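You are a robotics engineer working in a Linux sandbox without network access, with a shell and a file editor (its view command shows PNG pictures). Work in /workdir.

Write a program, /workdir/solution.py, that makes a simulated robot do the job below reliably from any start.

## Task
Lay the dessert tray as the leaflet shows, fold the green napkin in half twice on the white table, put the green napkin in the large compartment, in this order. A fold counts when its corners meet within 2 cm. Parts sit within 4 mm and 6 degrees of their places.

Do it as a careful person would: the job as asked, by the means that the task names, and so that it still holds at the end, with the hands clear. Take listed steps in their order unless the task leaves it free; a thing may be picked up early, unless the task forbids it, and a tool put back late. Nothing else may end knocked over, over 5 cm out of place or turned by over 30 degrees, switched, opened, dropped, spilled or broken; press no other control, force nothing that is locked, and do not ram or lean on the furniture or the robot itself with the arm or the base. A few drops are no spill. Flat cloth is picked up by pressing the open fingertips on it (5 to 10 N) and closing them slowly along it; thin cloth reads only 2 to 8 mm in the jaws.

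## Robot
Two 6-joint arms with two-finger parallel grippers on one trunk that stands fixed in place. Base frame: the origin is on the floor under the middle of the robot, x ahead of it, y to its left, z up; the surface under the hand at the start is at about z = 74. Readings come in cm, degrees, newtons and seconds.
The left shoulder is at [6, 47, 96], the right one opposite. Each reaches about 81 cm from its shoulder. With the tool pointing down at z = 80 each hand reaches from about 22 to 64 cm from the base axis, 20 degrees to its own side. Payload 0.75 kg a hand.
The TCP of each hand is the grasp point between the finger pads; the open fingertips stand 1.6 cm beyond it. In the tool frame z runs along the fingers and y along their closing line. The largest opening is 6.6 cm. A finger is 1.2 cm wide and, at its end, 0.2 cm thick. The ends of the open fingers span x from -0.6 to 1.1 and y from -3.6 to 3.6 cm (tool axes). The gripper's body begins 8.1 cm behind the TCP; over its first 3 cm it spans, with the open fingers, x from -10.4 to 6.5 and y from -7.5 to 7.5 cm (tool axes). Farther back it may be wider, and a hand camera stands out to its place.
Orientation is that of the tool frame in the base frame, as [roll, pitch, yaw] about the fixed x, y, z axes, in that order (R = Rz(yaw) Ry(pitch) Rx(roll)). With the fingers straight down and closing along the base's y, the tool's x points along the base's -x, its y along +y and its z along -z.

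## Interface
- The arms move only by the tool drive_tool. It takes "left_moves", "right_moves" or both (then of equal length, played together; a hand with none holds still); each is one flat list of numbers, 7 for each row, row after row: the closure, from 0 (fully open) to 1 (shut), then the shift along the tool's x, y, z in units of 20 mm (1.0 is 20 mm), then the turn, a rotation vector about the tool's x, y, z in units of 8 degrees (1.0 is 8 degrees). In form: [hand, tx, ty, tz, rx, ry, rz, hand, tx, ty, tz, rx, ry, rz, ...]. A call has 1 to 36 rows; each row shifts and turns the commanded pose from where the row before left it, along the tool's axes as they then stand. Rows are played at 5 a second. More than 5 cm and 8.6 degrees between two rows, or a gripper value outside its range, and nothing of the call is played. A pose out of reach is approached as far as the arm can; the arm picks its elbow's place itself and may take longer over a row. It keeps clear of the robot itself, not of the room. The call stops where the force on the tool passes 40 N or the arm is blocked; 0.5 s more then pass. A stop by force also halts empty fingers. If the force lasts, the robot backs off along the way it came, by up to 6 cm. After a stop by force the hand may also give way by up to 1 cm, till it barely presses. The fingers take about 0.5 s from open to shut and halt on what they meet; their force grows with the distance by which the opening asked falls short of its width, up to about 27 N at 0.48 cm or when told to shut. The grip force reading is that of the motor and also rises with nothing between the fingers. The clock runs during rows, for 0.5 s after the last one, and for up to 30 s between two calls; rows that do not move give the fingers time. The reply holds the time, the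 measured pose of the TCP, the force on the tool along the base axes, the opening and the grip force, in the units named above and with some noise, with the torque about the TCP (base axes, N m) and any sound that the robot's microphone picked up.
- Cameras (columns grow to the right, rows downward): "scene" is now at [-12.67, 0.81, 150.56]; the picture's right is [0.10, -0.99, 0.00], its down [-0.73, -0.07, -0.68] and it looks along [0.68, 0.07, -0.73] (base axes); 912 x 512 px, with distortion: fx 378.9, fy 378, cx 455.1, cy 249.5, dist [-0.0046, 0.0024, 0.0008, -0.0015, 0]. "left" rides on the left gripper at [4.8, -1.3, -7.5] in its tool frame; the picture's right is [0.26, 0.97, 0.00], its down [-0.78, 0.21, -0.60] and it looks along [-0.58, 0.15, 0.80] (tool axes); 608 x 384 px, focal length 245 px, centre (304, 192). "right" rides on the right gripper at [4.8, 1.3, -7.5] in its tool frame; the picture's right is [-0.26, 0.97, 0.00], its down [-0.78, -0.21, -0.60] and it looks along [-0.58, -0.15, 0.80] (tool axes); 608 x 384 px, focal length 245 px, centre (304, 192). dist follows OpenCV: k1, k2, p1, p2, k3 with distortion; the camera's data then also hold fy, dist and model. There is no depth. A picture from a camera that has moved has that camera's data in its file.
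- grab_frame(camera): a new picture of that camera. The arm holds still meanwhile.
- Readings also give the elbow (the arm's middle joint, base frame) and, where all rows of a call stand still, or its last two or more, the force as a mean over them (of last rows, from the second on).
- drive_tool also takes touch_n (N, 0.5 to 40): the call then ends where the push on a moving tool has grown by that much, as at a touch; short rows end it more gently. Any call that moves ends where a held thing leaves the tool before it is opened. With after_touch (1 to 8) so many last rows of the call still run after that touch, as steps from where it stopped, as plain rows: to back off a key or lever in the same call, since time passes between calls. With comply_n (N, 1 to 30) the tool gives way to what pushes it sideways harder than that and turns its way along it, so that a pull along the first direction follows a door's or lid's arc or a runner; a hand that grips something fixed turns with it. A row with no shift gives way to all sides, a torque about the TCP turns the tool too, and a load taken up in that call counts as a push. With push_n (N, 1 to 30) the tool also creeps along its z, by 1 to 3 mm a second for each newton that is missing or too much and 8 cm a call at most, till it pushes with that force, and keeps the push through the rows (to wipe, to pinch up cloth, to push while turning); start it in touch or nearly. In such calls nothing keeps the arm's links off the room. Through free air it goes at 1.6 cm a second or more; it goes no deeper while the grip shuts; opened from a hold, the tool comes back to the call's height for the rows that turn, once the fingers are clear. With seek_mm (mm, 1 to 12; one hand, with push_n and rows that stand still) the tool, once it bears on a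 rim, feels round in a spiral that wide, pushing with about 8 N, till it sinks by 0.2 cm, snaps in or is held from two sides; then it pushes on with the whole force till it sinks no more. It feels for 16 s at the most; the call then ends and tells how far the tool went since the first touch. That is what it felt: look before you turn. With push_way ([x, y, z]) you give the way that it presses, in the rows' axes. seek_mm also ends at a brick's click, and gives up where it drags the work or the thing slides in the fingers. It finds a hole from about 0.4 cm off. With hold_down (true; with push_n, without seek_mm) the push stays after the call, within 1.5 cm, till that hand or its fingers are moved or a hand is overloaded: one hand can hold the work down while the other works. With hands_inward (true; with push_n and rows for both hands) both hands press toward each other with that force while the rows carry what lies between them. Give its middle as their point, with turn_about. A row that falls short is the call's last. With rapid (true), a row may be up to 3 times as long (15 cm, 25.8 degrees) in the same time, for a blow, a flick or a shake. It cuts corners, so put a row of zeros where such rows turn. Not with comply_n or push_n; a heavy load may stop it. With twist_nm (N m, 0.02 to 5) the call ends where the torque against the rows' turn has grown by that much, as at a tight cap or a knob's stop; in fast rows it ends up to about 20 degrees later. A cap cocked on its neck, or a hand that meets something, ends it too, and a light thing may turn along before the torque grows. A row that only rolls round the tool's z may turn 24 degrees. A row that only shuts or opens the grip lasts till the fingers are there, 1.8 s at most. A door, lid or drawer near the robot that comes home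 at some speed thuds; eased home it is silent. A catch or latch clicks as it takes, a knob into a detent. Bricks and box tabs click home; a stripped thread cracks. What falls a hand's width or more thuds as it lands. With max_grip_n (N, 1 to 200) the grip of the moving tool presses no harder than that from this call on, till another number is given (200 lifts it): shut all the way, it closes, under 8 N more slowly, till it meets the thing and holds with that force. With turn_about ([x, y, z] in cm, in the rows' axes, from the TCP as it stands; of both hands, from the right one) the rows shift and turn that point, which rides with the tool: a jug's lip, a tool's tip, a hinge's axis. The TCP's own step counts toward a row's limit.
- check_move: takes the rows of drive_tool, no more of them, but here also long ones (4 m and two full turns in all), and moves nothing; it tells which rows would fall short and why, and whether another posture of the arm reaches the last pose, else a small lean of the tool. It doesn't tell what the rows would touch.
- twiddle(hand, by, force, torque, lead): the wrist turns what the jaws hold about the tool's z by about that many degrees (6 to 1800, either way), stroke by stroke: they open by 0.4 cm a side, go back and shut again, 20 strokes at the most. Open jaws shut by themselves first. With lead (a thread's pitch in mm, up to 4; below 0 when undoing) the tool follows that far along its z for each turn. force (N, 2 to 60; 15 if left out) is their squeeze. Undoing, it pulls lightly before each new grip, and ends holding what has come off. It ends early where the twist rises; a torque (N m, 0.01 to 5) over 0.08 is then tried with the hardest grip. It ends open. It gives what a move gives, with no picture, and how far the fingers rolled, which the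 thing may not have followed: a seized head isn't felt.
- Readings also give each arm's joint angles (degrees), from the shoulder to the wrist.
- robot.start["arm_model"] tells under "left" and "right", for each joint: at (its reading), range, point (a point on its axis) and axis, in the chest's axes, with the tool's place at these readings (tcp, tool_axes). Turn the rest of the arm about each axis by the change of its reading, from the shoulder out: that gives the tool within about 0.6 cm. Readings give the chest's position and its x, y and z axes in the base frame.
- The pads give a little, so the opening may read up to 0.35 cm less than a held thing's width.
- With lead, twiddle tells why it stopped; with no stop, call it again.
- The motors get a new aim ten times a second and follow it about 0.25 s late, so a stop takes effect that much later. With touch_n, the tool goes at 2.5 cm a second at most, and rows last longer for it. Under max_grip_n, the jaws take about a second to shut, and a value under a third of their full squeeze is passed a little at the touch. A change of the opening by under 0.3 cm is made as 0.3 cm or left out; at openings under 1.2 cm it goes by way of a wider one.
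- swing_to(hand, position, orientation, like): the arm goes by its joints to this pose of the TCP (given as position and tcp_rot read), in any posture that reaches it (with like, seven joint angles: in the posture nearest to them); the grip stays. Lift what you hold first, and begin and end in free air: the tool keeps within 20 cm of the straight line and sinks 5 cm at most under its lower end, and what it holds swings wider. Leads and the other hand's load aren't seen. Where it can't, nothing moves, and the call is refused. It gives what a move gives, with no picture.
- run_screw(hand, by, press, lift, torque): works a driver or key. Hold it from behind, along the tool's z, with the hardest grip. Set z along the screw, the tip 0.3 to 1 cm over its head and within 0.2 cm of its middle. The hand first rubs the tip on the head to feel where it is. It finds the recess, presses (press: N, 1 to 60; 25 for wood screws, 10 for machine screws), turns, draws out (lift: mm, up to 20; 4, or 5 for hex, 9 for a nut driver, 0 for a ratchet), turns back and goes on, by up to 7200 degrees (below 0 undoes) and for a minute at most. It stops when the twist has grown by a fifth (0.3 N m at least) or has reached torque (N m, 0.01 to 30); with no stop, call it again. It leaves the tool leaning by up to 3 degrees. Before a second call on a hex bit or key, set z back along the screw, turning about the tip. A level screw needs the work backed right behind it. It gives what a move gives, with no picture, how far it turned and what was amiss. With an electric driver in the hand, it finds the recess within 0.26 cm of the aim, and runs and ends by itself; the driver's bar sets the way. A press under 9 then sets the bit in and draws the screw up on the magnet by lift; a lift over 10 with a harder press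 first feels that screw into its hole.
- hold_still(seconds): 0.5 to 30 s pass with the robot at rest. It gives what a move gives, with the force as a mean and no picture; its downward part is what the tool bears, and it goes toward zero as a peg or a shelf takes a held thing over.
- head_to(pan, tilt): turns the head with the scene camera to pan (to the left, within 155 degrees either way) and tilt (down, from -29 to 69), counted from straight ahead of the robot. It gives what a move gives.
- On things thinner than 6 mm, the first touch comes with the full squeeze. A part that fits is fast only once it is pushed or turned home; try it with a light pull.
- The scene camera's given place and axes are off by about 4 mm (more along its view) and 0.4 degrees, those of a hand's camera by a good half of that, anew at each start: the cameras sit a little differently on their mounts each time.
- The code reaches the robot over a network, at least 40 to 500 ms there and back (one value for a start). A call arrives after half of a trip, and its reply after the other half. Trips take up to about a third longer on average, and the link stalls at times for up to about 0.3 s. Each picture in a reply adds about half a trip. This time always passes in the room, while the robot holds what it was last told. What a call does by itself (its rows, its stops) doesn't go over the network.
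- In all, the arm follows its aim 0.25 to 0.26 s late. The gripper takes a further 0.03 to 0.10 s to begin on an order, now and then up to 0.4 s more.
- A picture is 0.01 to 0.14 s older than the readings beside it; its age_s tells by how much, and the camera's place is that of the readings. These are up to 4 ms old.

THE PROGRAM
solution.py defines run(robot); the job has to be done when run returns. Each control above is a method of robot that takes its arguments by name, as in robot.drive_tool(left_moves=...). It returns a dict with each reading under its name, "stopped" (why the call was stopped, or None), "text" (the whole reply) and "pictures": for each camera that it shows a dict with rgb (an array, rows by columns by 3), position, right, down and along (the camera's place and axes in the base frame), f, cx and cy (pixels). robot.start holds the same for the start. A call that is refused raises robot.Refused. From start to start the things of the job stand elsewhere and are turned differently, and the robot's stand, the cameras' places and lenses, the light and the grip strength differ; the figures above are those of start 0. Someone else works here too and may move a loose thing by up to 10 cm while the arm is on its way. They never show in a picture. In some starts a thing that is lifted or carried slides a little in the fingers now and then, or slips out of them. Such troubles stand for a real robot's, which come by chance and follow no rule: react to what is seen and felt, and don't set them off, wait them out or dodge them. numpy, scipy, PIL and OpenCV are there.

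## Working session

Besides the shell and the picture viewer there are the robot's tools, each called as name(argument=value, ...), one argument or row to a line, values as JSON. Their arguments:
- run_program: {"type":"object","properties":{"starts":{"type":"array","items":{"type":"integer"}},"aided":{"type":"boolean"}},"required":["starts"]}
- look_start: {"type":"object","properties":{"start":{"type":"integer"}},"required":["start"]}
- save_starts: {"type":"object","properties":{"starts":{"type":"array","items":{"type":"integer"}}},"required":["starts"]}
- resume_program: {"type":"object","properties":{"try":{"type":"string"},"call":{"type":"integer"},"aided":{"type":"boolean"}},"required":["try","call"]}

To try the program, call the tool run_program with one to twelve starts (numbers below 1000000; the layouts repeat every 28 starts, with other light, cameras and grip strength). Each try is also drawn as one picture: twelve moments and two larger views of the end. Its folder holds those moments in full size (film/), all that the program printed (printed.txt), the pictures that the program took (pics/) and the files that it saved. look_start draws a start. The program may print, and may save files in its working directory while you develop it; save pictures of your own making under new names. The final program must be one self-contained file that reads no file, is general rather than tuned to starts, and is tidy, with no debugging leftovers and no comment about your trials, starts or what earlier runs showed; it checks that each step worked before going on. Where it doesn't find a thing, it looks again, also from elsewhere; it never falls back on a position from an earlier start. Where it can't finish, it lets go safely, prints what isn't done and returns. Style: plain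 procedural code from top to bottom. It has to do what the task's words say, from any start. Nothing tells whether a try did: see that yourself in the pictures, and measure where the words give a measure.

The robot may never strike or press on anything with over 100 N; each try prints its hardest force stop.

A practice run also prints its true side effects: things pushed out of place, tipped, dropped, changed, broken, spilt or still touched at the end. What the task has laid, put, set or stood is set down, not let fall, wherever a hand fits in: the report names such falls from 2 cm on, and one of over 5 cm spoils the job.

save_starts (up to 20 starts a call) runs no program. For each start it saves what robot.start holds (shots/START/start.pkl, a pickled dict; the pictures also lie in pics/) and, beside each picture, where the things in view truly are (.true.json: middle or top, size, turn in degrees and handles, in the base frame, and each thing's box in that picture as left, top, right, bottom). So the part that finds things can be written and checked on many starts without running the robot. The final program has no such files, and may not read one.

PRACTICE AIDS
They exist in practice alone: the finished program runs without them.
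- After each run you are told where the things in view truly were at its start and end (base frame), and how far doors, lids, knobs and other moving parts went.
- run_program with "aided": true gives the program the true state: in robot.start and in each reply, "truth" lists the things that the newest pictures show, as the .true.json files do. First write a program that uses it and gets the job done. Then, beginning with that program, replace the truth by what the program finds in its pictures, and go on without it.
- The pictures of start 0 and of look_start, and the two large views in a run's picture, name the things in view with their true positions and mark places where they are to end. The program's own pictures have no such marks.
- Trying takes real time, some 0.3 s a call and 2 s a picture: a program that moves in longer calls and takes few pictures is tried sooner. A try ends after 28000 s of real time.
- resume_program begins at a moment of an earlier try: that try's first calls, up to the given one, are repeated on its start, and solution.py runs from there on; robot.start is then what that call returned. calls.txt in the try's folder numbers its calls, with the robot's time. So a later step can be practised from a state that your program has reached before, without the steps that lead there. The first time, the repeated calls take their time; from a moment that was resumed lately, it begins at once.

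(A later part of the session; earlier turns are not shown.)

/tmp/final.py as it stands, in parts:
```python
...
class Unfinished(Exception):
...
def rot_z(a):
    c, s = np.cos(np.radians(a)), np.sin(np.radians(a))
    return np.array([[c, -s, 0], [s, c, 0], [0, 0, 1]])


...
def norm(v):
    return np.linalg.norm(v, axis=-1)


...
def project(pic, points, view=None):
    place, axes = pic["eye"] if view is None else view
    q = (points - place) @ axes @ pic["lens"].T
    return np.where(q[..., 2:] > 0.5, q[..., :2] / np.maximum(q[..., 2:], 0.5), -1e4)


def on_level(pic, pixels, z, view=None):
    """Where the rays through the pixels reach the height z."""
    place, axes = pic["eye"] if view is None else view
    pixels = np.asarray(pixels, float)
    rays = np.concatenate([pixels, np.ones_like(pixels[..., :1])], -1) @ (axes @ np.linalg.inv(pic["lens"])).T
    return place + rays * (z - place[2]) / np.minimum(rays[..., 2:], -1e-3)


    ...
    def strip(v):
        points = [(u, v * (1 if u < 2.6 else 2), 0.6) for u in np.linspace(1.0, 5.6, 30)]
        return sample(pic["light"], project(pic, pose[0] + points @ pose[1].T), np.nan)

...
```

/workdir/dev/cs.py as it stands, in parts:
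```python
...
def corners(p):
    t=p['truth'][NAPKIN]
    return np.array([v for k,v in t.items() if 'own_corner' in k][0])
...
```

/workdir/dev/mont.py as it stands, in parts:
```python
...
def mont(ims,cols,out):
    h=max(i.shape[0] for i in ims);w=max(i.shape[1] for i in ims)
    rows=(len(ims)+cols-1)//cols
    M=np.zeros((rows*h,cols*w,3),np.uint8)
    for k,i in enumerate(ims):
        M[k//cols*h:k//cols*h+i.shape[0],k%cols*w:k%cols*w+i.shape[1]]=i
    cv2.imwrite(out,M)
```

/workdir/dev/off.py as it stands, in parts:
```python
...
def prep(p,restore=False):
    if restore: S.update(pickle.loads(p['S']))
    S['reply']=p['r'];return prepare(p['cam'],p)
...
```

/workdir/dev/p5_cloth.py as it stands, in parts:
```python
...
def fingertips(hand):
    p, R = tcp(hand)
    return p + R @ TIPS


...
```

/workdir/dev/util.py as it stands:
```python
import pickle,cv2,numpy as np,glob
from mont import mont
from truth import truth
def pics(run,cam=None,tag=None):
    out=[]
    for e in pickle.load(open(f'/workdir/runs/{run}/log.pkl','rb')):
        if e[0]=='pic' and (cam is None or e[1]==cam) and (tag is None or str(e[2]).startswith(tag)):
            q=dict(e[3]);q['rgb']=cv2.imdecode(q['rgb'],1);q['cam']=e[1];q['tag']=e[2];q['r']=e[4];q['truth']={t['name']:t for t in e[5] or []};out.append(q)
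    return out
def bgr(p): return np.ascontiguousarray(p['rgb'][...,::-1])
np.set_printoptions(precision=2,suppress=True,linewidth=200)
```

```bash
cd /workdir/dev; cat cs.py | head -40; cat off.py; grep -n "tray" ../runs/063_start13/printed.txt | head; ls ../runs/063_start13 | head -30; ls ../runs/063_start4 | head -20
```

```text
"""cs.py runs...: corner close-ups at GOAL (right, left) and last SWUNG"""
import sys,re
from off import *
def corners(p):
    t=p['truth'][NAPKIN]
    return np.array([v for k,v in t.items() if 'own_corner' in k][0])
def patch(pic,c,K,label,h=6,w=210):
    u=np.linspace(h,-h,w);P=np.dstack([c[0]+u[:,None]+0*u,c[1]+u[None]+0*u[:,None],np.full((w,w),74.25)])
    px=project(pic,P).astype(np.float32)
    im=cv2.remap(pic['raw'],px[...,0],px[...,1],cv2.INTER_CUBIC)
    for i,k in enumerate(K):
        q=on_level(pic,project(pic,k),74.25);x,y=(h-(q[1]-c[1]))/(2*h)*w,(h-(q[0]-c[0]))/(2*h)*w
        cv2.circle(im,(int(x),int(y)),3,[(0,0,255),(255,0,255),(255,80,0),(0,200,255)][i],-1)
    return cv2.putText(im,label,(2,12),0,.36,(0,0,0),1)
if __name__=='__main__':
  o=[]
  for run in sys.argv[1:]:
    lines=open(f'/workdir/runs/{run}/out.txt').read().split('\n')
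    P={p['n']:p for p in pics(run,'scene')}
    goals=[int(l.split()[0]) for l in lines if ' GOAL ' in l];sw=[int(l.split()[0]) for l in lines if ' SWUNG ' in l]
    for g in goals:
        s=[k for k in sw if g<k<g+14]
        if not s: continue
        for n,ends in ((g,(1,-1)),(s[-1],(0,))):
            p=P[n];pic=prep(p,True);pic['raw']=bgr(p);K=corners(p)
            for e in ends:
                k=K[(K[:,1]-K[:,1].mean())*e>=0]
                o.append(patch(pic,k.mean(0)+[-2.5,2.5*(1 if e<=0 else -1),0],K,f"{run[1:3]}/{run[9:]}:{n} {'SLR'[e]} {norm(k[:,None]-k).max():.1f}"))
  o+=[o[0]*0]*(-len(o)%9);mont(o,9,'a.png')
"""offline helpers"""
import devrun,types,os
from util import *
G=devrun.load(*[p for p in ['p1_arm','p2_see','p3_parts','p4_lay','p5_cloth','p6_fold'] if os.path.exists(f'/workdir/dev/{p}.py')]);globals().update({k:v for k,v in G.items() if not k.startswith('__')})
def start(s):
    d=pickle.load(open(f'/workdir/shots/{s}/start.pkl','rb'));begin(types.SimpleNamespace(start=d));return d
def prep(p,restore=False):
    if restore: S.update(pickle.loads(p['S']))
    S['reply']=p['r'];return prepare(p['cam'],p)
G['L']=types.SimpleNamespace(tag='',n='')
1:nished("the tray could not be slid to where it is needed")
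2:Unfinished: the tray could not be slid to where it is needed
calls.txt
film
film.png
log.pkl
out.txt
pics
printed.txt
solution.py
calls.txt
film
film.png
log.pkl
out.txt
pics
printed.txt
solution.py
```

```bash
cd /workdir/dev; grep -n "^def " p2_see.py p3_parts.py p4_lay.py; sed -n '/^def slide_tray/,/^def [a-z_]*(.*):$/p' p4_lay.py; sed -n '/^def take_stock/,/^def /p' p3_parts.py p4_lay.py
```

```text
p2_see.py:8:def given_axes(shot):
p2_see.py:13:def prepare(camera, shot):
p2_see.py:49:def look(camera):
p2_see.py:53:def mount(hand, error):
p2_see.py:59:def eye(pic, error):
p2_see.py:68:def project(pic, points, view=None):
p2_see.py:74:def on_level(pic, pixels, z, view=None):
p2_see.py:82:def sample(layer, pixels, outside=0.0):
p2_see.py:86:def across(pic, points, along, outward, view=None):
p2_see.py:95:def snap(pixels, normals, reach, response, least):
p2_see.py:106:def finger_edges(pic, side):
p2_see.py:110:def match_fingers(pics, reach=18):
p2_see.py:140:def tray_outline():
p2_see.py:164:def from_tray(points, tray=None):
p2_see.py:169:def in_tray(points):
p2_see.py:173:def match_tray(pic, view, tray, reach):
p2_see.py:195:def misfit(pic, view, points, pixels, normals):
p2_see.py:199:def tamed(residuals, scale):
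p2_see.py:204:def fit_tray(pic, tray, reaches, slack=(1e-3, 1e-3), view=None):
p2_see.py:231:def from_above(pic, layer, z, outside=0.0):
p2_see.py:237:def find_tray(pic):
p2_see.py:252:def sight_tray(pic):
p3_parts.py:3:def turned(*profile):
p3_parts.py:8:def lip(radius, angles, spout=0.4):
p3_parts.py:44:def colour_mask(pic, name, leeway=0, vivid=0.25, sheen=0):
p3_parts.py:51:def standing(place, yaw=0.0):
p3_parts.py:56:def hulls(pic, name, pose):
p3_parts.py:66:def silhouette(pic, name, pose):
p3_parts.py:72:def match_part(pic, name, pose, reach):
p3_parts.py:117:def fit_part(pics, name, pose, spread, reaches=(1.0, 0.5, 0.3, 0.15), axes=np.eye(3)):
p3_parts.py:142:def on_table(name):
p3_parts.py:147:def bowl_contrast(pic, pose):
p3_parts.py:159:def find_spout(pic, pose):
p3_parts.py:174:def search_part(pic, name, mask):
p3_parts.py:215:def pixel_grid(pic):
p3_parts.py:219:def find_table_edge(pic):
p3_parts.py:227:def find_leaflet(pic):
p3_parts.py:242:def before_leaflet(points):
p3_parts.py:248:def on_tray(place):
p3_parts.py:252:def level(name, place):
p3_parts.py:258:def find_parts(pic, names):
p3_parts.py:282:def adjust(pics, sightings):
p3_parts.py:317:def calibrate(pics):
p3_parts.py:334:def begin(robot):
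p4_lay.py:3:def disc(radius):
p4_lay.py:7:def on_map(layer, points):
p4_lay.py:12:def spine(name, pose):
p4_lay.py:17:def relief(without=None):
p4_lay.py:35:def hand_points(opening):
p4_lay.py:48:def within_reach(hand, p, R):
p4_lay.py:61:def travel(goals, over=TABLE + 12, alone=True):
p4_lay.py:79:def napkin_mask(pic):
p4_lay.py:87:def turn_head(pan):
p4_lay.py:92:def overview(pan=0.0):
p4_lay.py:99:def move_tray(tray):
p4_lay.py:107:def take_stock(names, pan=0.0):
p4_lay.py:122:def viewpoint(hand, target, R, distance):
p4_lay.py:127:def survey():
p4_lay.py:161:def rolled(pose, roll):
p4_lay.py:167:def grasp_pose(name, pose, lean, turn):
p4_lay.py:172:def jaw_gap(name, in_place):
p4_lay.py:177:def grasp_costs(name, pose, reliefs, in_place=False):
p4_lay.py:201:def free_spots(name):
p4_lay.py:209:def plan_move(name, target):
p4_lay.py:246:def look_by_tray(hand):
p4_lay.py:268:def tool_in(pic):
p4_lay.py:275:def turn_by_spout(pic, pose):
p4_lay.py:284:def locate(pic, name):
p4_lay.py:301:def grip(hand, squeeze):
p4_lay.py:306:def withdraw(hand, distance=8.0):
p4_lay.py:312:def pick(name, hand, lean, turn, roll, leeway):
p4_lay.py:343:def holds(hand, name):
p4_lay.py:347:def watch_held(hand, name, by_tray):
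p4_lay.py:372:def carrying_pose(goal, above):
p4_lay.py:378:def carry(hand, name, goal):
p4_lay.py:400:def lower(hand, name, goal, nudge):
p4_lay.py:421:def put(name, hand, goal):
p4_lay.py:445:def place_of(name):
p4_lay.py:454:def side_view(hands, name, away_from):
p4_lay.py:470:def sits_right(name, hand, within):
p4_lay.py:492:def lay(name, waiting):
p4_lay.py:517:def still_sits(name, within):
p4_lay.py:534:def tray_pose(middle, yaw):
p4_lay.py:539:def drawn(handle, goal):
p4_lay.py:551:def plan_slide(goal):
p4_lay.py:570:def slide_tray(goal, within=2.0, degrees=10):
p4_lay.py:592:def tray_for_laying():
p4_lay.py:605:def tray_for_napkin(home):
def slide_tray(goal, within=2.0, degrees=10):
    """Take the tray by its rim and slide it along the table till it is that near to the goal."""
    for _ in range(7):
        note("TRAY", S["tray"], "goal", goal)
        if norm(goal[:2] - S["tray"][:2]) < within and abs(wrap(goal[2] - S["tray"][2])) < degrees:
            return
        (p, R), *route = plan_slide(goal)
        before = from_tray(HANDLES)
        travel({"right": within_reach("right", p + 7 * UP, R)})
        set_jaws(["right"], 2.8)
        if look_by_tray("right") is not None and norm(from_tray(HANDLES) - before).max() < 0.8:
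            move({"right": [(p + 1.2 * UP, R)]}, step=1.0, rest=1)
            if settle("right", p, -UP, within=0.2) < 0.45:
                grip("right", 25)
            if 0.2 < width("right") < 2:
                move({"right": [(q - 0.15 * UP, Q) for q, Q in route]}, step=0.4, rest=1)
            set_jaws(["right"], 2.8, max_grip_n=200)
            withdraw("right")
        take_stock([])
    raise Unfinished("the tray could not be slid to where it is needed")


def tray_for_laying():
def take_stock(names, pan=0.0):
    """Find the tray, the napkin and these parts anew with the scene camera; returns the parts that were seen."""
    pic = overview(pan)
    tray, leaflet = find_tray(pic), find_leaflet(pic)
    if tray is not None and norm(from_tray(TRAY_POINTS, tray) - from_tray(TRAY_POINTS)).max() > 1:
        move_tray(tray)
    if leaflet is not None:
        S["leaflet"] = leaflet
    S["napkin"] = from_above(pic, napkin_mask(pic), TABLE + 0.5) > 0.5
    found = find_parts(pic, names)
    S["parts"].update(found)
    S["spout seen"] = False
    return found


def viewpoint(hand, target, R, distance):
```

```bash
cd /workdir/dev; cat > t13.py <<'E'
from off import *
P=pics('063_start13','scene')
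for p in P[:6]:
    t=p['truth']
    print(p['n'],p['tag'] if 'tag' in p else '',[(k,v.get('middle',v.get('top')),v.get('turn')) for k,v in t.items() if 'tray' in k])
mont([bgr(P[0]),bgr(P[2])],2,'a.png')
E
python t13.py; sed -n '/^def find_tray/,/^def sight/p' p2_see.py; sed -n '/^def look_by_tray/,/^def tool_in/p;/^def plan_slide/,/^def slide_tray/p;/^def tray_for_laying/,$p' p4_lay.py
```

```text
3  [('dessert tray', None, None)]
38  [('dessert tray', None, None), ('dessert tray leaflet', None, None)]
40  [('dessert tray', None, None), ('dessert tray leaflet', None, None)]
53  [('dessert tray', None, None), ('dessert tray leaflet', None, None)]
66  [('dessert tray', None, None), ('dessert tray leaflet', None, None)]
80  [('dessert tray', None, None), ('dessert tray leaflet', None, None)]
def find_tray(pic):
    """Search the scene picture for the tray; None if it is not seen."""
    wood = ndimage.binary_opening(from_above(pic, pic["wood"], TABLE + 1) > 0.5, iterations=2)
    labels, count = ndimage.label(ndimage.binary_fill_holes(wood))
    fits = []
    for k in 1 + np.flatnonzero(np.bincount(labels.ravel(), minlength=count + 1)[1:] * CELL ** 2 > 350):
        middle, size, turn = cv2.minAreaRect(MAP_XY[labels == k].astype(np.float32))
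        if abs(np.sort(size) - 2 * TRAY_HALF - 1).max() < 4:
            for half_turn in (0, 180):
                guess = np.array([*middle, wrap(turn + half_turn + 90 * (size[0] > size[1]))])
                tray, _, matches = fit_tray(pic, guess, (6, 4, 2.5), (0.1, 0.1))
                fits.append((len(matches[0]), list(tray)))
    return np.array(max(fits)[1]) if fits and max(fits)[0] > 60 else None


def sight_tray(pic):
def look_by_tray(hand):
    """A hand's picture whose viewpoint is taken from the tray in it; None if the tray is not where it was."""
    pic = look(hand)
    hidden = pic["fingers"].copy()
    for name, pose in S["parts"].items():
        wall = turned((PARTS[name]["radius"] + 0.1, 0), (PARTS[name]["radius"] + 0.1, PARTS[name]["height"]))
        pixels = project(pic, (spine(name, pose)[:, None] + wall @ pose[1].T).reshape(-1, 3))
        pixels = pixels[pixels[:, 0] > -1e4]
        if len(pixels):
            cv2.fillConvexPoly(hidden, cv2.convexHull(np.int32(pixels)), 1.0)
    tray, (place, axes), matches = fit_tray({**pic, "fingers": hidden}, S["tray"], (10, 6, 4, 3), (0.1, 0.25))
    expected = np.sum(sample(hidden, project(pic, from_tray(TRAY_POINTS[TRAY_KINDS > 0])), 1) == 0)
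    place = (place - at(tray, TABLE)) @ rot_z(tray[2])
    note("matches", len(matches[0]), int(expected), from_tray(place) - pic["eye"][0])
    if len(matches[0]) < max(10, 0.4 * expected):
        return None
    if norm(from_tray(place) - pic["eye"][0]) > 0.35:
        move_tray(tray)
    pic["eye"] = from_tray(place), rot_z(S["tray"][2] - tray[2]) @ axes
    return pic


def tool_in(pic):
def plan_slide(goal):
    """The right hand's poses along the stroke that brings the tray nearest to the goal."""
    top, plans = cv2.dilate(relief(without=NAPKIN), disc(0.5)), []
    for handle in HANDLES:
        trays = drawn(handle, goal)
        miss = norm(from_tray(HANDLES, trays[-1]) - from_tray(HANDLES, goal)).mean()
        for side, lean in itertools.product((0, 180), (0, 15, -15, 30, -30, 42)):
            axes = [tool_axes(tray[2] + side + 90 * (handle[0] != 0), lean) for tray in trays]
            poses = [(from_tray(handle, tray) - R @ TIPS + 0.47 * abs(R[2, 0]) * UP, R) for tray, R in zip(trays, axes)]
            spare, body = min(ease("right", *pose) for pose in poses), poses[0][0] + hand_points(2.8)[24:] @ axes[0].T
            blocked = spare < 0 or (body[:, 2] < on_map(top, body)).any()
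            plans.append((miss + (lean / 30) ** 2 + 2 * np.exp(-spare / 10) + 1000 * blocked, poses))
    cost, poses = min(plans, key=lambda plan: plan[0])
    note("stroke", cost, in_tray(poses[0][0]))
    if cost >= 1000:
        raise Unfinished("the tray cannot be taken by its rim")
    return poses


def slide_tray(goal, within=2.0, degrees=10):
def tray_for_laying():
    """Where the tray has to be, and can be, for an upright hand to reach all its places."""
    out = max(np.array([(1, 0, 0), (-1, 0, 0), (0, 1, 0), (0, -1, 0)]), key=lambda out: out @ in_tray(shoulder("right")))
    others = np.vstack([spine(name, pose) for name, pose in S["parts"].items()] + [UP])
    places = np.array([np.add(part["place"], part["hold"]) for part in PARTS.values() if part["on"] == TRAY])
    for pull in range(13):
        farthest = norm((from_tray(places + pull * out) - shoulder("right"))[:, :2]).max()
        ahead = abs(in_tray(others) - (pull + 3) * out)[:, :2] < TRAY_HALF + 1.5
        if farthest < (57 if pull else 61) or ahead.all(1).any():
            break
    return at(from_tray(pull * out), S["tray"][2])


def tray_for_napkin(home):
    """The place nearest to its own where the tray has its large compartment open to the left and in reach."""
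    (x, y, _), yaw = from_tray(COMPARTMENT, home), home[2]
    if abs(wrap(yaw)) > 135:
        yaw = -92.0
    elif abs(wrap(yaw, 90)) > 20:
        yaw -= wrap(yaw, 90)
    near = max(49, S["edge"] + 25) if wrap(yaw) < -45 else 45
    far = min(58, 40 + before_leaflet(np.linspace([50, -22], [50, 0])).min())
    return tray_pose(np.array([np.clip(x, near, max(near, far)), min(y, -29.0)]), yaw)
```

View /workdir/runs/063_start13/film.png

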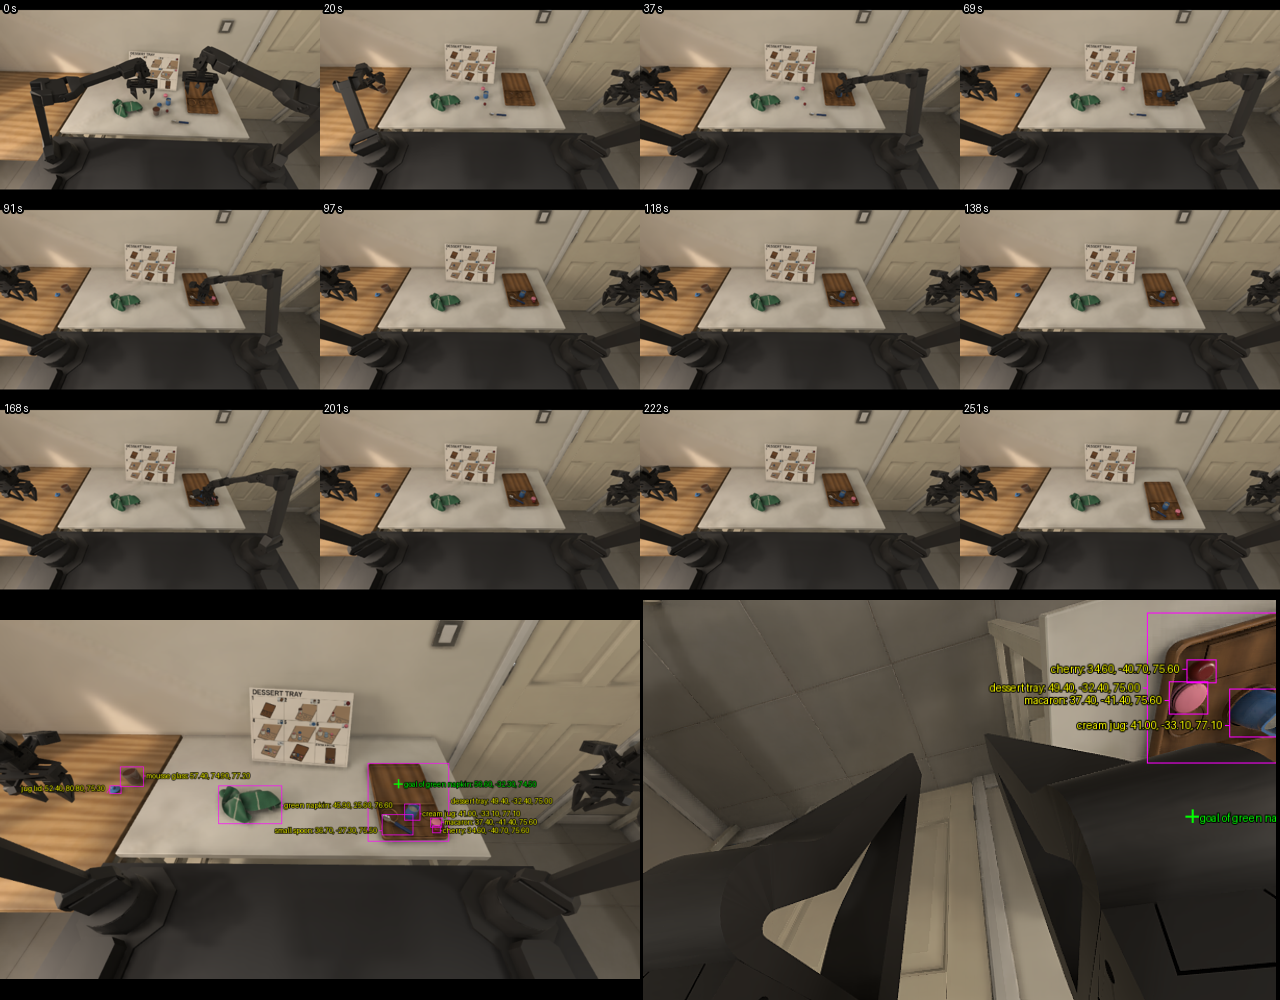

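```bash
cd /workdir/dev; cat > cu.py <<'E'
import sys,re
from cs import *
o=[];raws=[]
for s in (2,4,7,17,23,27):
    run=f'063_start{s}'
    P=sorted([p for cam in ('left','right') for p in pics(run,cam) if p['tag'].startswith('close')],key=lambda p:p['n'])
    if s==17:P=P[:2]
    for p in P:
        pic=prep(p,True);pic['raw']=bgr(p);K=corners(p)
        inward,z=map(float,p['tag'].split()[1:])
        F=rot_z(inward)[:2,:2]
        h=6;w=300
        u=np.linspace(h,-h,w);c=K.mean(0)[:2]+2.5*F[:,0]
        Q=c+u[:,None,None]*F[:,0]+u[None,:,None]*F[:,1]
        px=project(pic,np.dstack([Q,np.full((w,w),z+.25)])).astype(np.float32)
        im=cv2.remap(pic['raw'],px[...,0],px[...,1],cv2.INTER_CUBIC)
        for i,k in enumerate(K):
            q=(on_level(pic,project(pic,k),z+.25)[:2]-c)@F
            cv2.circle(im,(int((h-q[1])/2/h*w),int((h-q[0])/2/h*w)),3,[(0,0,255),(255,0,255),(255,80,0),(0,200,255)][i],-1)
        o.append(cv2.putText(im,f"{s}:{p['n']} {p['cam'][0]} {p['tag'][6:]} gap {norm(K[:,None]-K).max():.1f}",(2,14),0,.45,(0,0,255),1))
print(len(o));o+=[o[0]*0]*(-len(o)%6);mont(o,6,'a.png')
E
python cu.py
```

```text
16
```

View /workdir/dev/a.png

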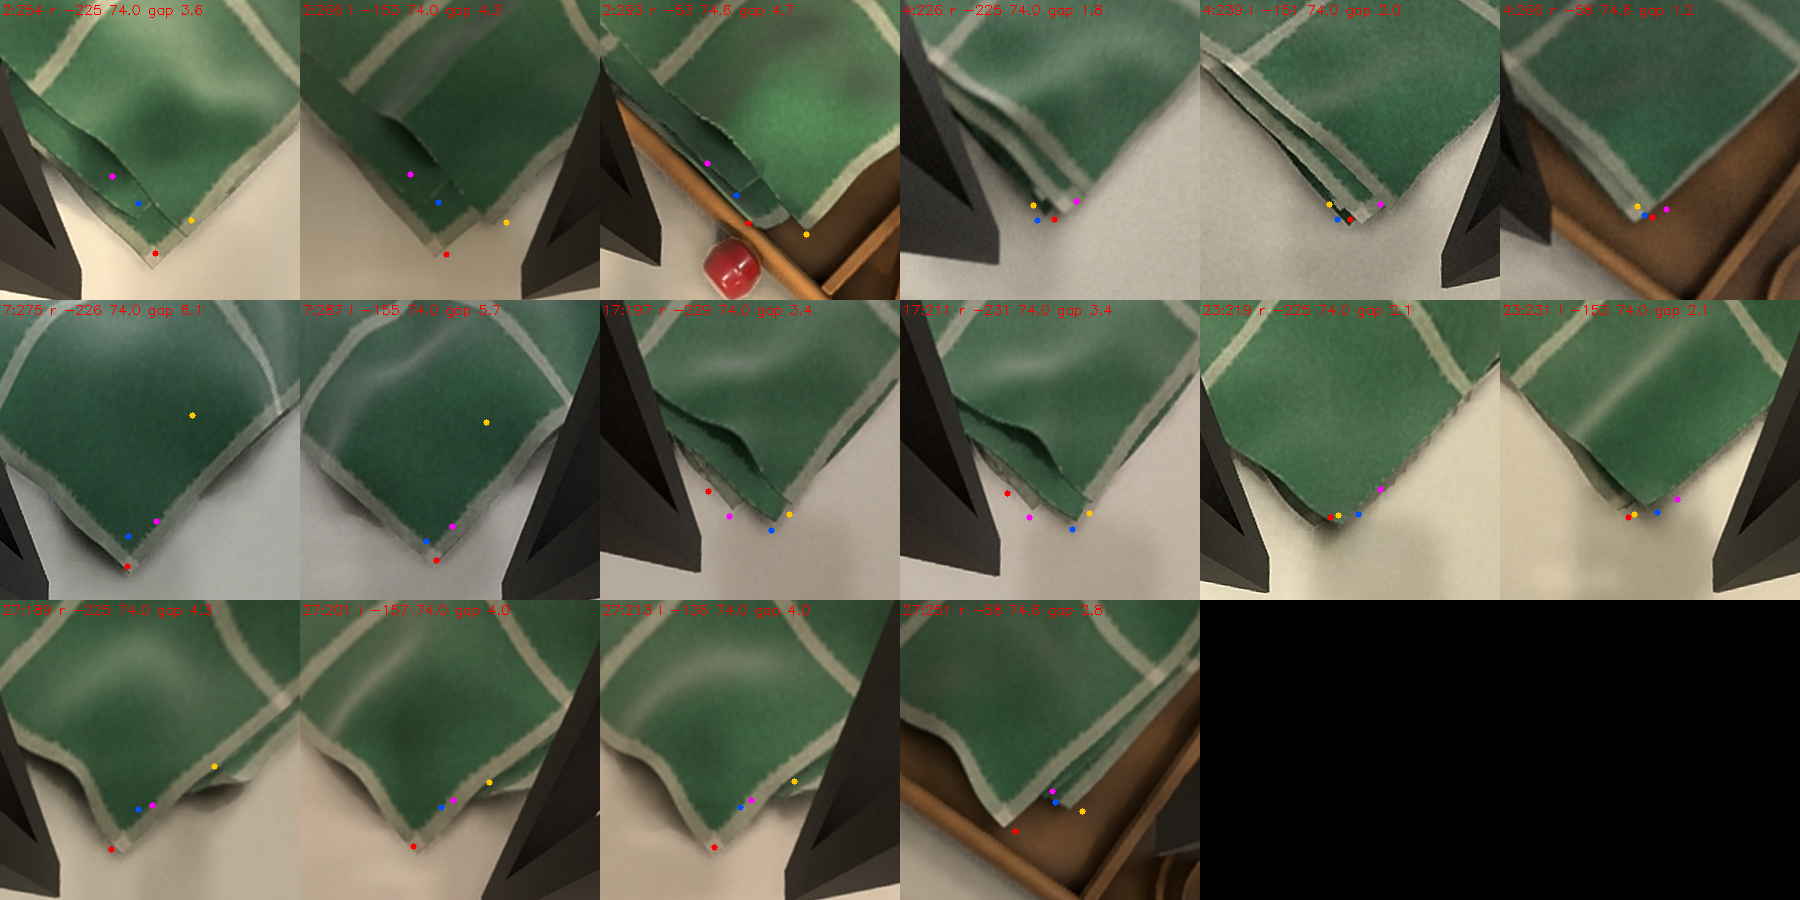

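```bash
cd /workdir/dev; for s in 2 4 7 17 23 27; do echo == $s; grep -E "FLAT|STRIPE|FOLD|shade|BORDER|OFFSETS|EVEN|## strip|STRIP |GOAL|SWUNG" ../runs/063_start$s/out.txt | tail -17 | cut -c1-190; done; python cs.py 063_start2 063_start4 063_start7 063_start17 063_start23 063_start27
```

```text
== 2
198 FLAT [28.49 32.74] 0.84 0.94 32.24 [0.32 0.73]
198 STRIPE 31.86 0.54 89.47 [8.1  7.48 8.56 8.47]
198 FOLD [38.46  9.4 ] 28.89 89.59 57.83 -6.0 [True, True]
201 shade 89.59 1 left 74 0.99
201 shade 89.59 -1 left 39 0.85
201 shade 89.59 -1 right 58 1.23
201 BORDER -0.6 [-1. -1.]
201 OFFSETS {'left': np.float64(0.012391177397310202), 'right': np.float64(0.2500000000000038)}
214 EVEN left [ 4.14 -6.25] w 0.19
215 EVEN right [ 6.23 -6.25] w 0.19
220 OFFSETS {'left': np.float64(-0.40716869618599894)}
228 EVEN left [ 4.75 -6.  ] w 0.19
234 ## strip t 535.1 open 0.47 R [-3.4  1.8  0.1] L [-5.1  0.6  0.1] [0 1 3 2]
235 STRIP [14.25 14.   13.75] [9.3 9.4 9.4 8.9 9.4 9.4 9.4 9.1 9.4 9.2 9.2 8.9 9.4 9.2 8.9]
239 GOAL 0.16 [1.29 0.97 0.94] [[50.8, -4.4], [47.5, -2.4], [45.6, 29.7], [50.7, 29.1]]
242 SWUNG [-0.65  1.27] short 1.44 [[50.7, -4.3], [47.3, -3.3], [49.5, -2.3], [51.3, -1.7]]
244 SWUNG [-0.45  0.65] short 0.71 [[50.8, -4.4], [47.4, -3.5], [49.0, -3.5], [51.0, -2.5]]
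== 4
188 FLAT [29.04 32.92] 2.42 0.95 32.39 [0.13 0.75]
188 STRIPE 32.35 0.47 91.9 [8.1  8.35 8.36 8.35]
188 FOLD [44.9  10.36] 29.37 92.2 60 -6.0 [True, True]
191 shade 92.2 1 left 86 0.74
191 shade 92.2 -1 left 26 0.77
191 shade 92.2 -1 right 58 0.91
191 BORDER 0.6 [1. 1.]
191 OFFSETS {'left': np.float64(1.0132510508371128e-15), 'right': np.float64(1.3183029450314582e-15)}
202 EVEN left [ 6.   -6.75] w 0.21
203 EVEN right [ 6.46 -6.75] w 0.21
209 ## strip t 537.2 open 0.5 R [-2.4  2.5  2.1] L [0.2 0.4 0. ] [2 3 1 0]
210 STRIP [14.75 14.75 14.5 ] [7.9 7.9 8.  8.  8.3 8.4 8.2 8.2 8.3 8.6 8.4 8.2 8.2 8.5 8.3]
214 GOAL 1.41 [0.52 0.47 0.52] [[51.2, 29.3], [51.0, 28.8], [51.4, -4.7], [49.0, -2.1]]
216 SWUNG [-0.65  0.85] short 0.61 [[51.8, -4.2], [51.9, -3.0], [51.3, -4.5], [50.8, -4.5]]
== 7
203 shade 89.6 1 left 70 0.86
203 shade 89.6 1 right 21 0.82
203 shade 89.6 -1 left 25 0.79
203 shade 89.6 -1 right 66 0.89
203 BORDER -0.6 [-1.  1.]
203 OFFSETS {'left': np.float64(-1.0365316548308964e-15), 'right': np.float64(-8.366325199833485e-16)}
216 EVEN left [ 6.66 -6.25] w 0.17
217 EVEN right [ 4.5  -6.01] w 0.2
222 OFFSETS {'right': np.float64(-8.366325199833485e-16)}
232 EVEN right [ 4.13 -5.75] w 0.2
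237 OFFSETS {'right': np.float64(-0.9877640955973814)}
248 EVEN right [ 4.98 -4.17] w 0.22
254 ## strip t 609.5 open 0.47 R [-0.3  1.6 -0.1] L [0.5 1.6 0. ] [2 1 3 0]
255 STRIP [13.75 14.   13.5 ] [8.5 8.  7.6 7.8 7.9 7.9 8.  8.2 8.1 8.  8.2 8.4 7.5 7.7 7.1]
259 GOAL -2.35 [-1.01 -0.97 -1.06] [[50.9, 28.6], [48.7, -3.4], [49.1, -5.0], [50.5, 27.0]]
262 SWUNG [-0.65 -1.88] short -1.14 [[49.9, -6.8], [49.2, -4.1], [48.8, -5.4], [49.1, -2.3]]
265 SWUNG [-0.65 -0.74] short -0.14 [[49.5, -6.1], [49.2, -4.1], [48.8, -5.4], [47.4, -0.4]]
== 17
143 FLAT [29.5  32.75] 0.0 0.94 32.15 [0.49 0.43]
143 STRIPE 31.86 0.72 91.36 [7.24 8.1  8.46 8.35]
143 FOLD [40.92  9.92] 28.89 91.5 60 -5.25 [True, True]
146 shade 91.5 1 left 63 0.97
146 shade 91.5 -1 left 46 0.81
146 shade 91.5 -1 right 53 1.13
146 BORDER -0.6 [-1. -1.]
146 OFFSETS {'left': np.float64(0.2499999999999973), 'right': np.float64(-3.359082104625234e-15)}
158 EVEN left [ 6.5  -5.98] w 0.2
161 OFFSETS {'right': np.float64(3.487727841146388)}
172 EVEN right [ 4.95 -4.66] w 0.18
178 ## strip t 478.4 open 0.48 R [2.4 0.7 0. ] L [0.8 0.9 0. ] [0 1 3 2]
179 STRIP [12.75 13.75 14.25] [7.2 7.4 7.3 7.5 7.7 7.9 7.8 7.7 7.9 7.8 8.  7.9 8.1 8.  7.7]
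183 GOAL -1.96 [-0.18 -0.03  0.09] [[46.7, -6.2], [49.2, -5.5], [51.7, 27.8], [51.1, 26.8]]
185 SWUNG [-0.65 -0.09] short 1.58 [[46.7, -6.2], [48.6, -6.2], [50.1, -5.2], [49.8, -3.7]]
187 SWUNG [-0.45 -0.79] short 0.6 [[46.7, -6.2], [48.6, -6.3], [50.2, -5.6], [50.2, -4.6]]
== 23
179 FLAT [29.75 33.53] -4.03 0.86 32.41 [0.35 0.15]
179 STRIPE 31.85 0.36 86.64 [7.97 8.31 8.23 8.18]
179 FOLD [38.42  8.14] 28.88 86.74 59.71 -6.0 [True, True]
182 shade 86.74 1 left 73 0.99
182 shade 86.74 -1 left 54 0.8
182 shade 86.74 -1 right 65 0.8
182 BORDER -0.6 [ 1. -1.]
182 OFFSETS {'left': np.float64(0.2500000000000018), 'right': np.float64(0.2500000000000031)}
195 EVEN left [ 6.25 -6.75] w 0.22
196 EVEN right [ 5.99 -6.49] w 0.18
202 ## strip t 530.0 open 0.49 R [-0.2  0.1  0. ] L [-0.4  0.6 -0.1] [0 3 1 2]
203 STRIP [14.75 14.   14.25] [8.5 8.5 8.3 7.8 8.1 8.4 8.4 7.9 8.4 8.4 8.4 7.9 8.4 8.5 8.2]
207 GOAL 0.38 [0.25 0.25 0.25] [[51.5, -4.1], [51.5, 28.9], [51.2, 29.4], [51.3, -4.0]]
209 SWUNG [-0.65 -0.45] short -0.32 [[51.2, -4.2], [51.9, -2.2], [52.2, -4.2], [51.3, -3.9]]
== 27
123 FLAT [29.5 32.5] 0.0 0.93 32.42 [0.18 1.11]
152 FLAT [30.6  33.08] -4.01 0.92 32.23 [0.21 0.73]
152 STRIPE 32.47 0.37 85.15 [8.1  7.6  8.48 8.85]
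152 FOLD [40.09  7.13] 29.5 85.27 60 -6.0 [True, True]
155 shade 85.27 1 left 73 0.86
155 shade 85.27 1 right 25 0.86
155 shade 85.27 -1 left 29 0.81
155 shade 85.27 -1 right 62 0.91
155 BORDER -0.6 [-1.  1.]
155 OFFSETS {'left': np.float64(0.2499999999999973), 'right': np.float64(0.2499999999999994)}
164 EVEN left [ 7.25 -6.  ] w 0.2
165 EVEN right [ 4.71 -5.84] w 0.2
171 ## strip t 448.1 open 0.48 R [0.6 2.3 1.4] L [ 0.   1.2 -1. ] [2 3 1 0]
172 STRIP [14.  14.  14.5] [8.2 8.1 7.7 7.9 8.  7.7 7.6 7.5 7.4 7.5 7.4 7.3 7.5 7.4 7.3]
176 GOAL -2.74 [-1.15 -1.   -0.89] [[50.4, 28.7], [50.4, 27.5], [48.8, -5.8], [49.4, -3.6]]
179 SWUNG [-0.65 -1.73] short -0.89 [[49.1, -7.8], [49.0, -5.3], [48.7, -5.8], [49.8, -3.8]]
```

View /workdir/dev/a.png

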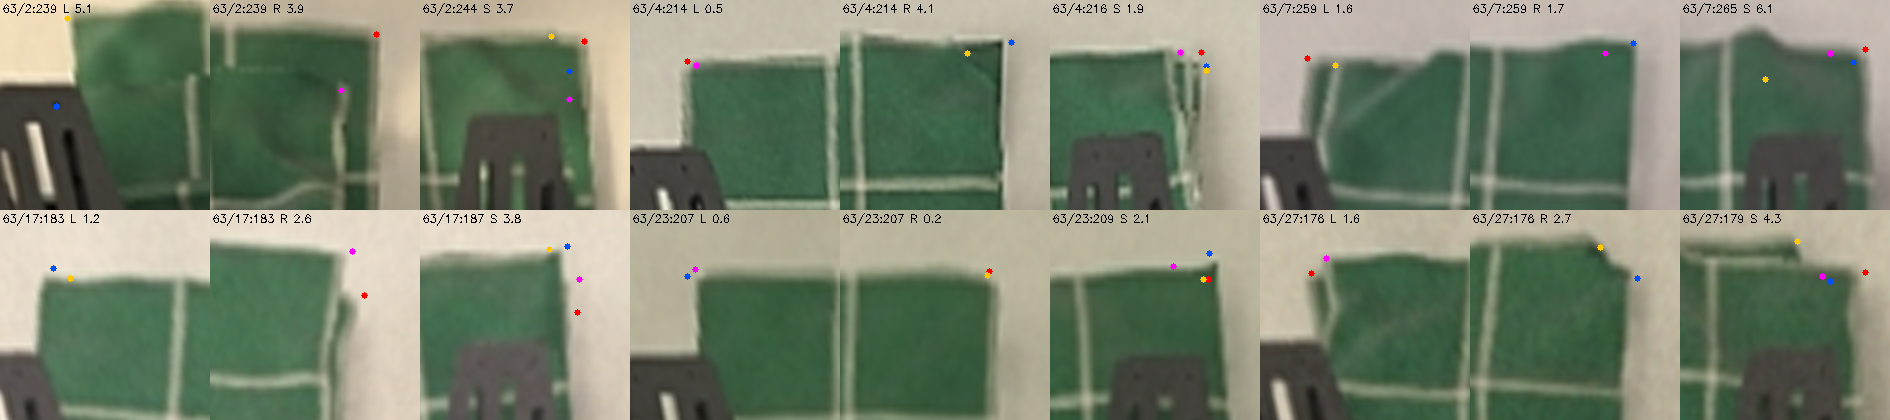

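```bash
cd /workdir/dev; cat > stt.py <<'E'
import glob,re,numpy as np
num=lambda s:[float(x) for x in re.findall(r'-?\d+\.?\d*(?:e-?\d+)?',s)]
for f in sorted(glob.glob('../runs/0[56]*_start*/out.txt')):
    ev={};n={'left':0,'right':0};row=None;flat=''
    def flush():
        global row
        if row: print(row)
        row=None
    for l in open(f):
        if ' FLAT ' in l: flat='%4.1f'%num(l)[1]
        if ' FOLD ' in l: flush();ev={};n={'left':0,'right':0}
        m=re.search(r'EVEN (\w+) \[(.*)\]',l)
        if m: ev[m[1]]=num(m[2]);n[m[1]]+=1
        m=re.search(r'## strip.*R \[(.*?)\] L \[(.*?)\]',l)
        if m and len(ev)==2:
            R,L=num(m[1]),num(m[2])
            row=f"{f[8:11]}/{f[17:-8]:>2} {flat} R{n['right']} {ev['right'][0]:.1f} {ev['right'][1]:.1f} ({R[0]:4.1f} {R[1]:4.1f}) L{n['left']} {ev['left'][0]:.1f} {ev['left'][1]:.1f} ({L[0]:4.1f} {L[1]:4.1f})"
        m=re.search(r' STRIP \[(.*?)\] \[(.*?)\]',l)
        if m and row: e,b=num(m[1]),num(m[2]);row+=f" ends {e[0]:.1f} {e[-1]:.1f} b {np.mean(b[:2]):.1f} {np.mean(b[-2:]):.1f}"
        m=re.search(r'SWUNG.*?(\[\[.*\]\])',l)
        if m and row:
            K=np.array(eval(m[1]));row+=' sw %.1f'%np.linalg.norm(K[:,None]-K,axis=-1).max()
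        m=re.search(r'## (square|stowed).* gap (\S+)',l)
        if m and row: row+=f' {m[1][:2]} {m[2]}'
    flush()
E
python stt.py
```

```text
051/ 0 38.6 R1 6.2 -6.2 ( 0.9  0.1) L1 6.5 -6.2 ( 0.0  0.5) ends 14.8 13.8 b 7.7 7.5 sq 2.79 st 2.17
052/ 0 39.4 R1 6.2 -6.0 ( 0.6  0.2) L1 6.8 -5.5 ( 0.1  0.1) ends 14.8 13.5 b 7.8 7.3 sw 0.9 sq 1.21
058/10 42.9 R1 6.5 -6.5 (-0.4  0.3) L1 6.8 -6.0 ( 0.4  0.1) ends 15.0 14.8 b 7.4 8.2 sw 0.6 sw 0.9 sq 1.28 st 2.26
059/ 0 41.7 R1 6.2 -5.9 ( 2.6  1.0) L2 6.5 -6.0 ( 1.1  1.8) ends 14.8 14.2 b 8.1 8.2 sw 3.8 sw 3.7 sw 3.6 sq 3.78 st 3.1 st 3.73
059/11 41.1 R4 3.2 -5.8 ( 5.5  1.9) L2 6.1 -6.2 ( 0.1  2.7) ends 15.2 16.0 b 12.4 8.4
059/12 42.1 R1 6.6 -6.2 ( 0.3  1.7) L1 6.8 -6.0 ( 0.1  1.1) ends 15.2 15.0 b 8.3 8.4 sw 2.2 sw 2.1 sq 2.61
059/13 45.1 R3 4.0 -5.8 (-0.7  0.8) L1 6.0 -6.2 ( 0.1  0.3) ends 13.5 14.0 b 8.5 8.1 sw 1.9 sw 1.1 sq 1.14 st 15.02
059/17 45.3 R1 5.7 -6.2 (-2.2  2.2) L1 6.5 -5.8 (-0.4  0.3) ends 15.0 14.5 b 8.4 7.8 sw 3.8 sw 3.1 sq 3.5
059/23 42.0 R1 4.9 -6.3 ( 4.1  2.1) L1 6.5 -6.0 (-0.1  3.1) ends 12.8 14.0 b 9.2 8.5 sw 7.5 sw 5.6 sq 5.81 st 5.2
059/27 45.2 R4 5.5 -6.8 ( 0.1  2.0) L2 6.8 -5.5 (-3.1  2.2) ends 14.8 17.0 b 7.7 8.1
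059/ 7 47.8 R1 6.2 -6.0 ( 1.3  0.3) L1 6.8 -6.1 ( 0.0  0.3) ends 14.5 14.0 b 7.8 7.7 sw 2.6 sw 2.9 sw 2.9 sw 3.1 sq 3.08 st 22.62
059/ 7 46.9 R2 6.1 -6.8 (-2.6  6.2) L5 7.2 -6.2 (-14.0  3.7) ends 15.8 16.2 b 7.2 7.9 sw 13.7 sw 13.6 sq 13.36
062/ 1 29.1 R2 5.0 -4.3 ( 0.4  0.2) L1 6.5 -6.5 ( 0.2  0.4) ends 13.5 14.5 b 7.3 7.8 sw 2.4 sq 2.41
062/16 30.0 R1 6.7 -6.2 ( 0.5  0.6) L1 7.0 -6.0 ( 1.6  2.0) ends 14.8 14.2 b 7.4 7.9 sw 2.1 sq 2.56 st 2.01 st 2.27 st 2.27
062/20 29.8 R1 7.0 -6.2 (-0.5  0.5) L1 6.8 -6.2 (-0.3  0.6) ends 15.2 14.5 b 8.0 7.7 sw 0.9 sq 0.9 st 15.7
062/22 30.0 R2 6.0 -6.0 ( 0.2  0.6) L1 6.7 -6.0 (-0.4  1.3) ends 15.0 14.5 b 7.9 7.8 sw 3.1 sw 2.3 sq 2.32 st 2.02 st 2.02
062/26 29.9 R1 6.5 -5.8 ( 1.0  2.3) L1 6.5 -6.2 ( 0.9  1.5) ends 14.8 14.0 b 7.5 7.5
062/ 6 28.5 R3 4.8 -4.0 ( 1.0  0.9) L2 5.9 -6.2 (-0.2  0.7) ends 13.2 14.0 b 7.7 7.8 sw 3.1 sq 3.06
062/ 8 30.8 R1 6.2 -7.5 (-0.2  0.0) L1 6.0 -6.8 (-0.1  0.4) ends 15.0 14.0 b 8.1 8.2 sw 1.6 sw 1.9 sq 1.94
063/10 29.6 R1 6.5 -6.3 ( 0.7  2.1) L2 4.5 -5.5 (-3.3  2.2) ends 14.8 14.5 b 7.8 10.1
063/17 29.5 R1 5.0 -4.7 ( 2.4  0.7) L1 6.5 -6.0 ( 0.8  0.9) ends 12.8 14.2 b 7.3 7.8 sw 4.0 sw 3.8 sq 3.4
063/ 2 28.5 R1 6.2 -6.2 (-3.4  1.8) L2 4.8 -6.0 (-5.1  0.6) ends 14.2 13.8 b 9.4 9.1 sw 4.3 sw 3.7 sq 3.64 st 4.66
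063/23 29.8 R1 6.0 -6.5 (-0.2  0.1) L1 6.2 -6.8 (-0.4  0.6) ends 14.8 14.2 b 8.5 8.3 sw 2.1 sq 2.14
063/27 30.6 R1 4.7 -5.8 ( 0.6  2.3) L1 7.2 -6.0 ( 0.0  1.2) ends 14.0 14.5 b 8.1 7.3 sw 4.1 sq 4.26 st 2.69 st 2.77
063/ 4 29.0 R1 6.5 -6.8 (-2.4  2.5) L1 6.0 -6.8 ( 0.2  0.4) ends 14.8 14.5 b 7.9 8.4 sw 1.9 sq 1.78 st 1.19
063/ 5 29.5 R1 6.8 -6.0 ( 0.0  0.0) L1 7.0 -6.0 (-0.4  0.0) ends 14.2 14.5 b 7.6 8.1
063/ 7 27.5 R3 5.0 -4.2 (-0.3  1.6) L1 6.7 -6.2 ( 0.5  1.6) ends 13.8 13.5 b 8.2 7.4 sw 4.6 sw 6.1 sq 6.12
```

```bash
cd /workdir/dev; grep -n "def snapshot" -A14 devrun.py | head -40; cat > cv_.py <<'E'
import sys,re,glob
from cs import *
D=[]
for f in sorted(glob.glob('../runs/0[56]*_start*/out.txt')):
    if '## strip' not in open(f).read() or f<'../runs/058':continue
    run=f.split('/')[2]
    for cam in ('left','right','scene'):
        for p in pics(run,cam,'strip'):
            pic=prep(p,True);pic['raw']=bgr(p)
            try:K=corners(p)
            except KeyError:continue
            D.append(dict(run=run,n=p['n'],cam=cam,pic=pic,K=K,tips={h:fingertips(h) for h in SIDE}))
pickle.dump(D,open('/tmp/strips.pkl','wb'));print(len(D))
mont([d['pic']['raw'] for d in D if d['cam']!='scene'][-8:],4,'a.png')
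E
time python cv_.py; grep -n "4\.[4-8]" x*.py y*.py 2>/dev/null | grep -i -E "pinch|open" | head
```

```text
75
x4.py:42:        if pinch('left',tip+(3+k)*d,about(d),4.5): break
x5.py:11:        if pinch('left',tip+(3+k)*d,about(d),4.5): break
x6.py:16:            ok=all(pinch(h,edge[h]['place']+14.8*ex-SIDE[h]*1.8*ey,heading(-SIDE[h]*ey)) for h in ('right','left'))
real	0m13.369s
user	0m7.222s
sys	0m5.597s
```

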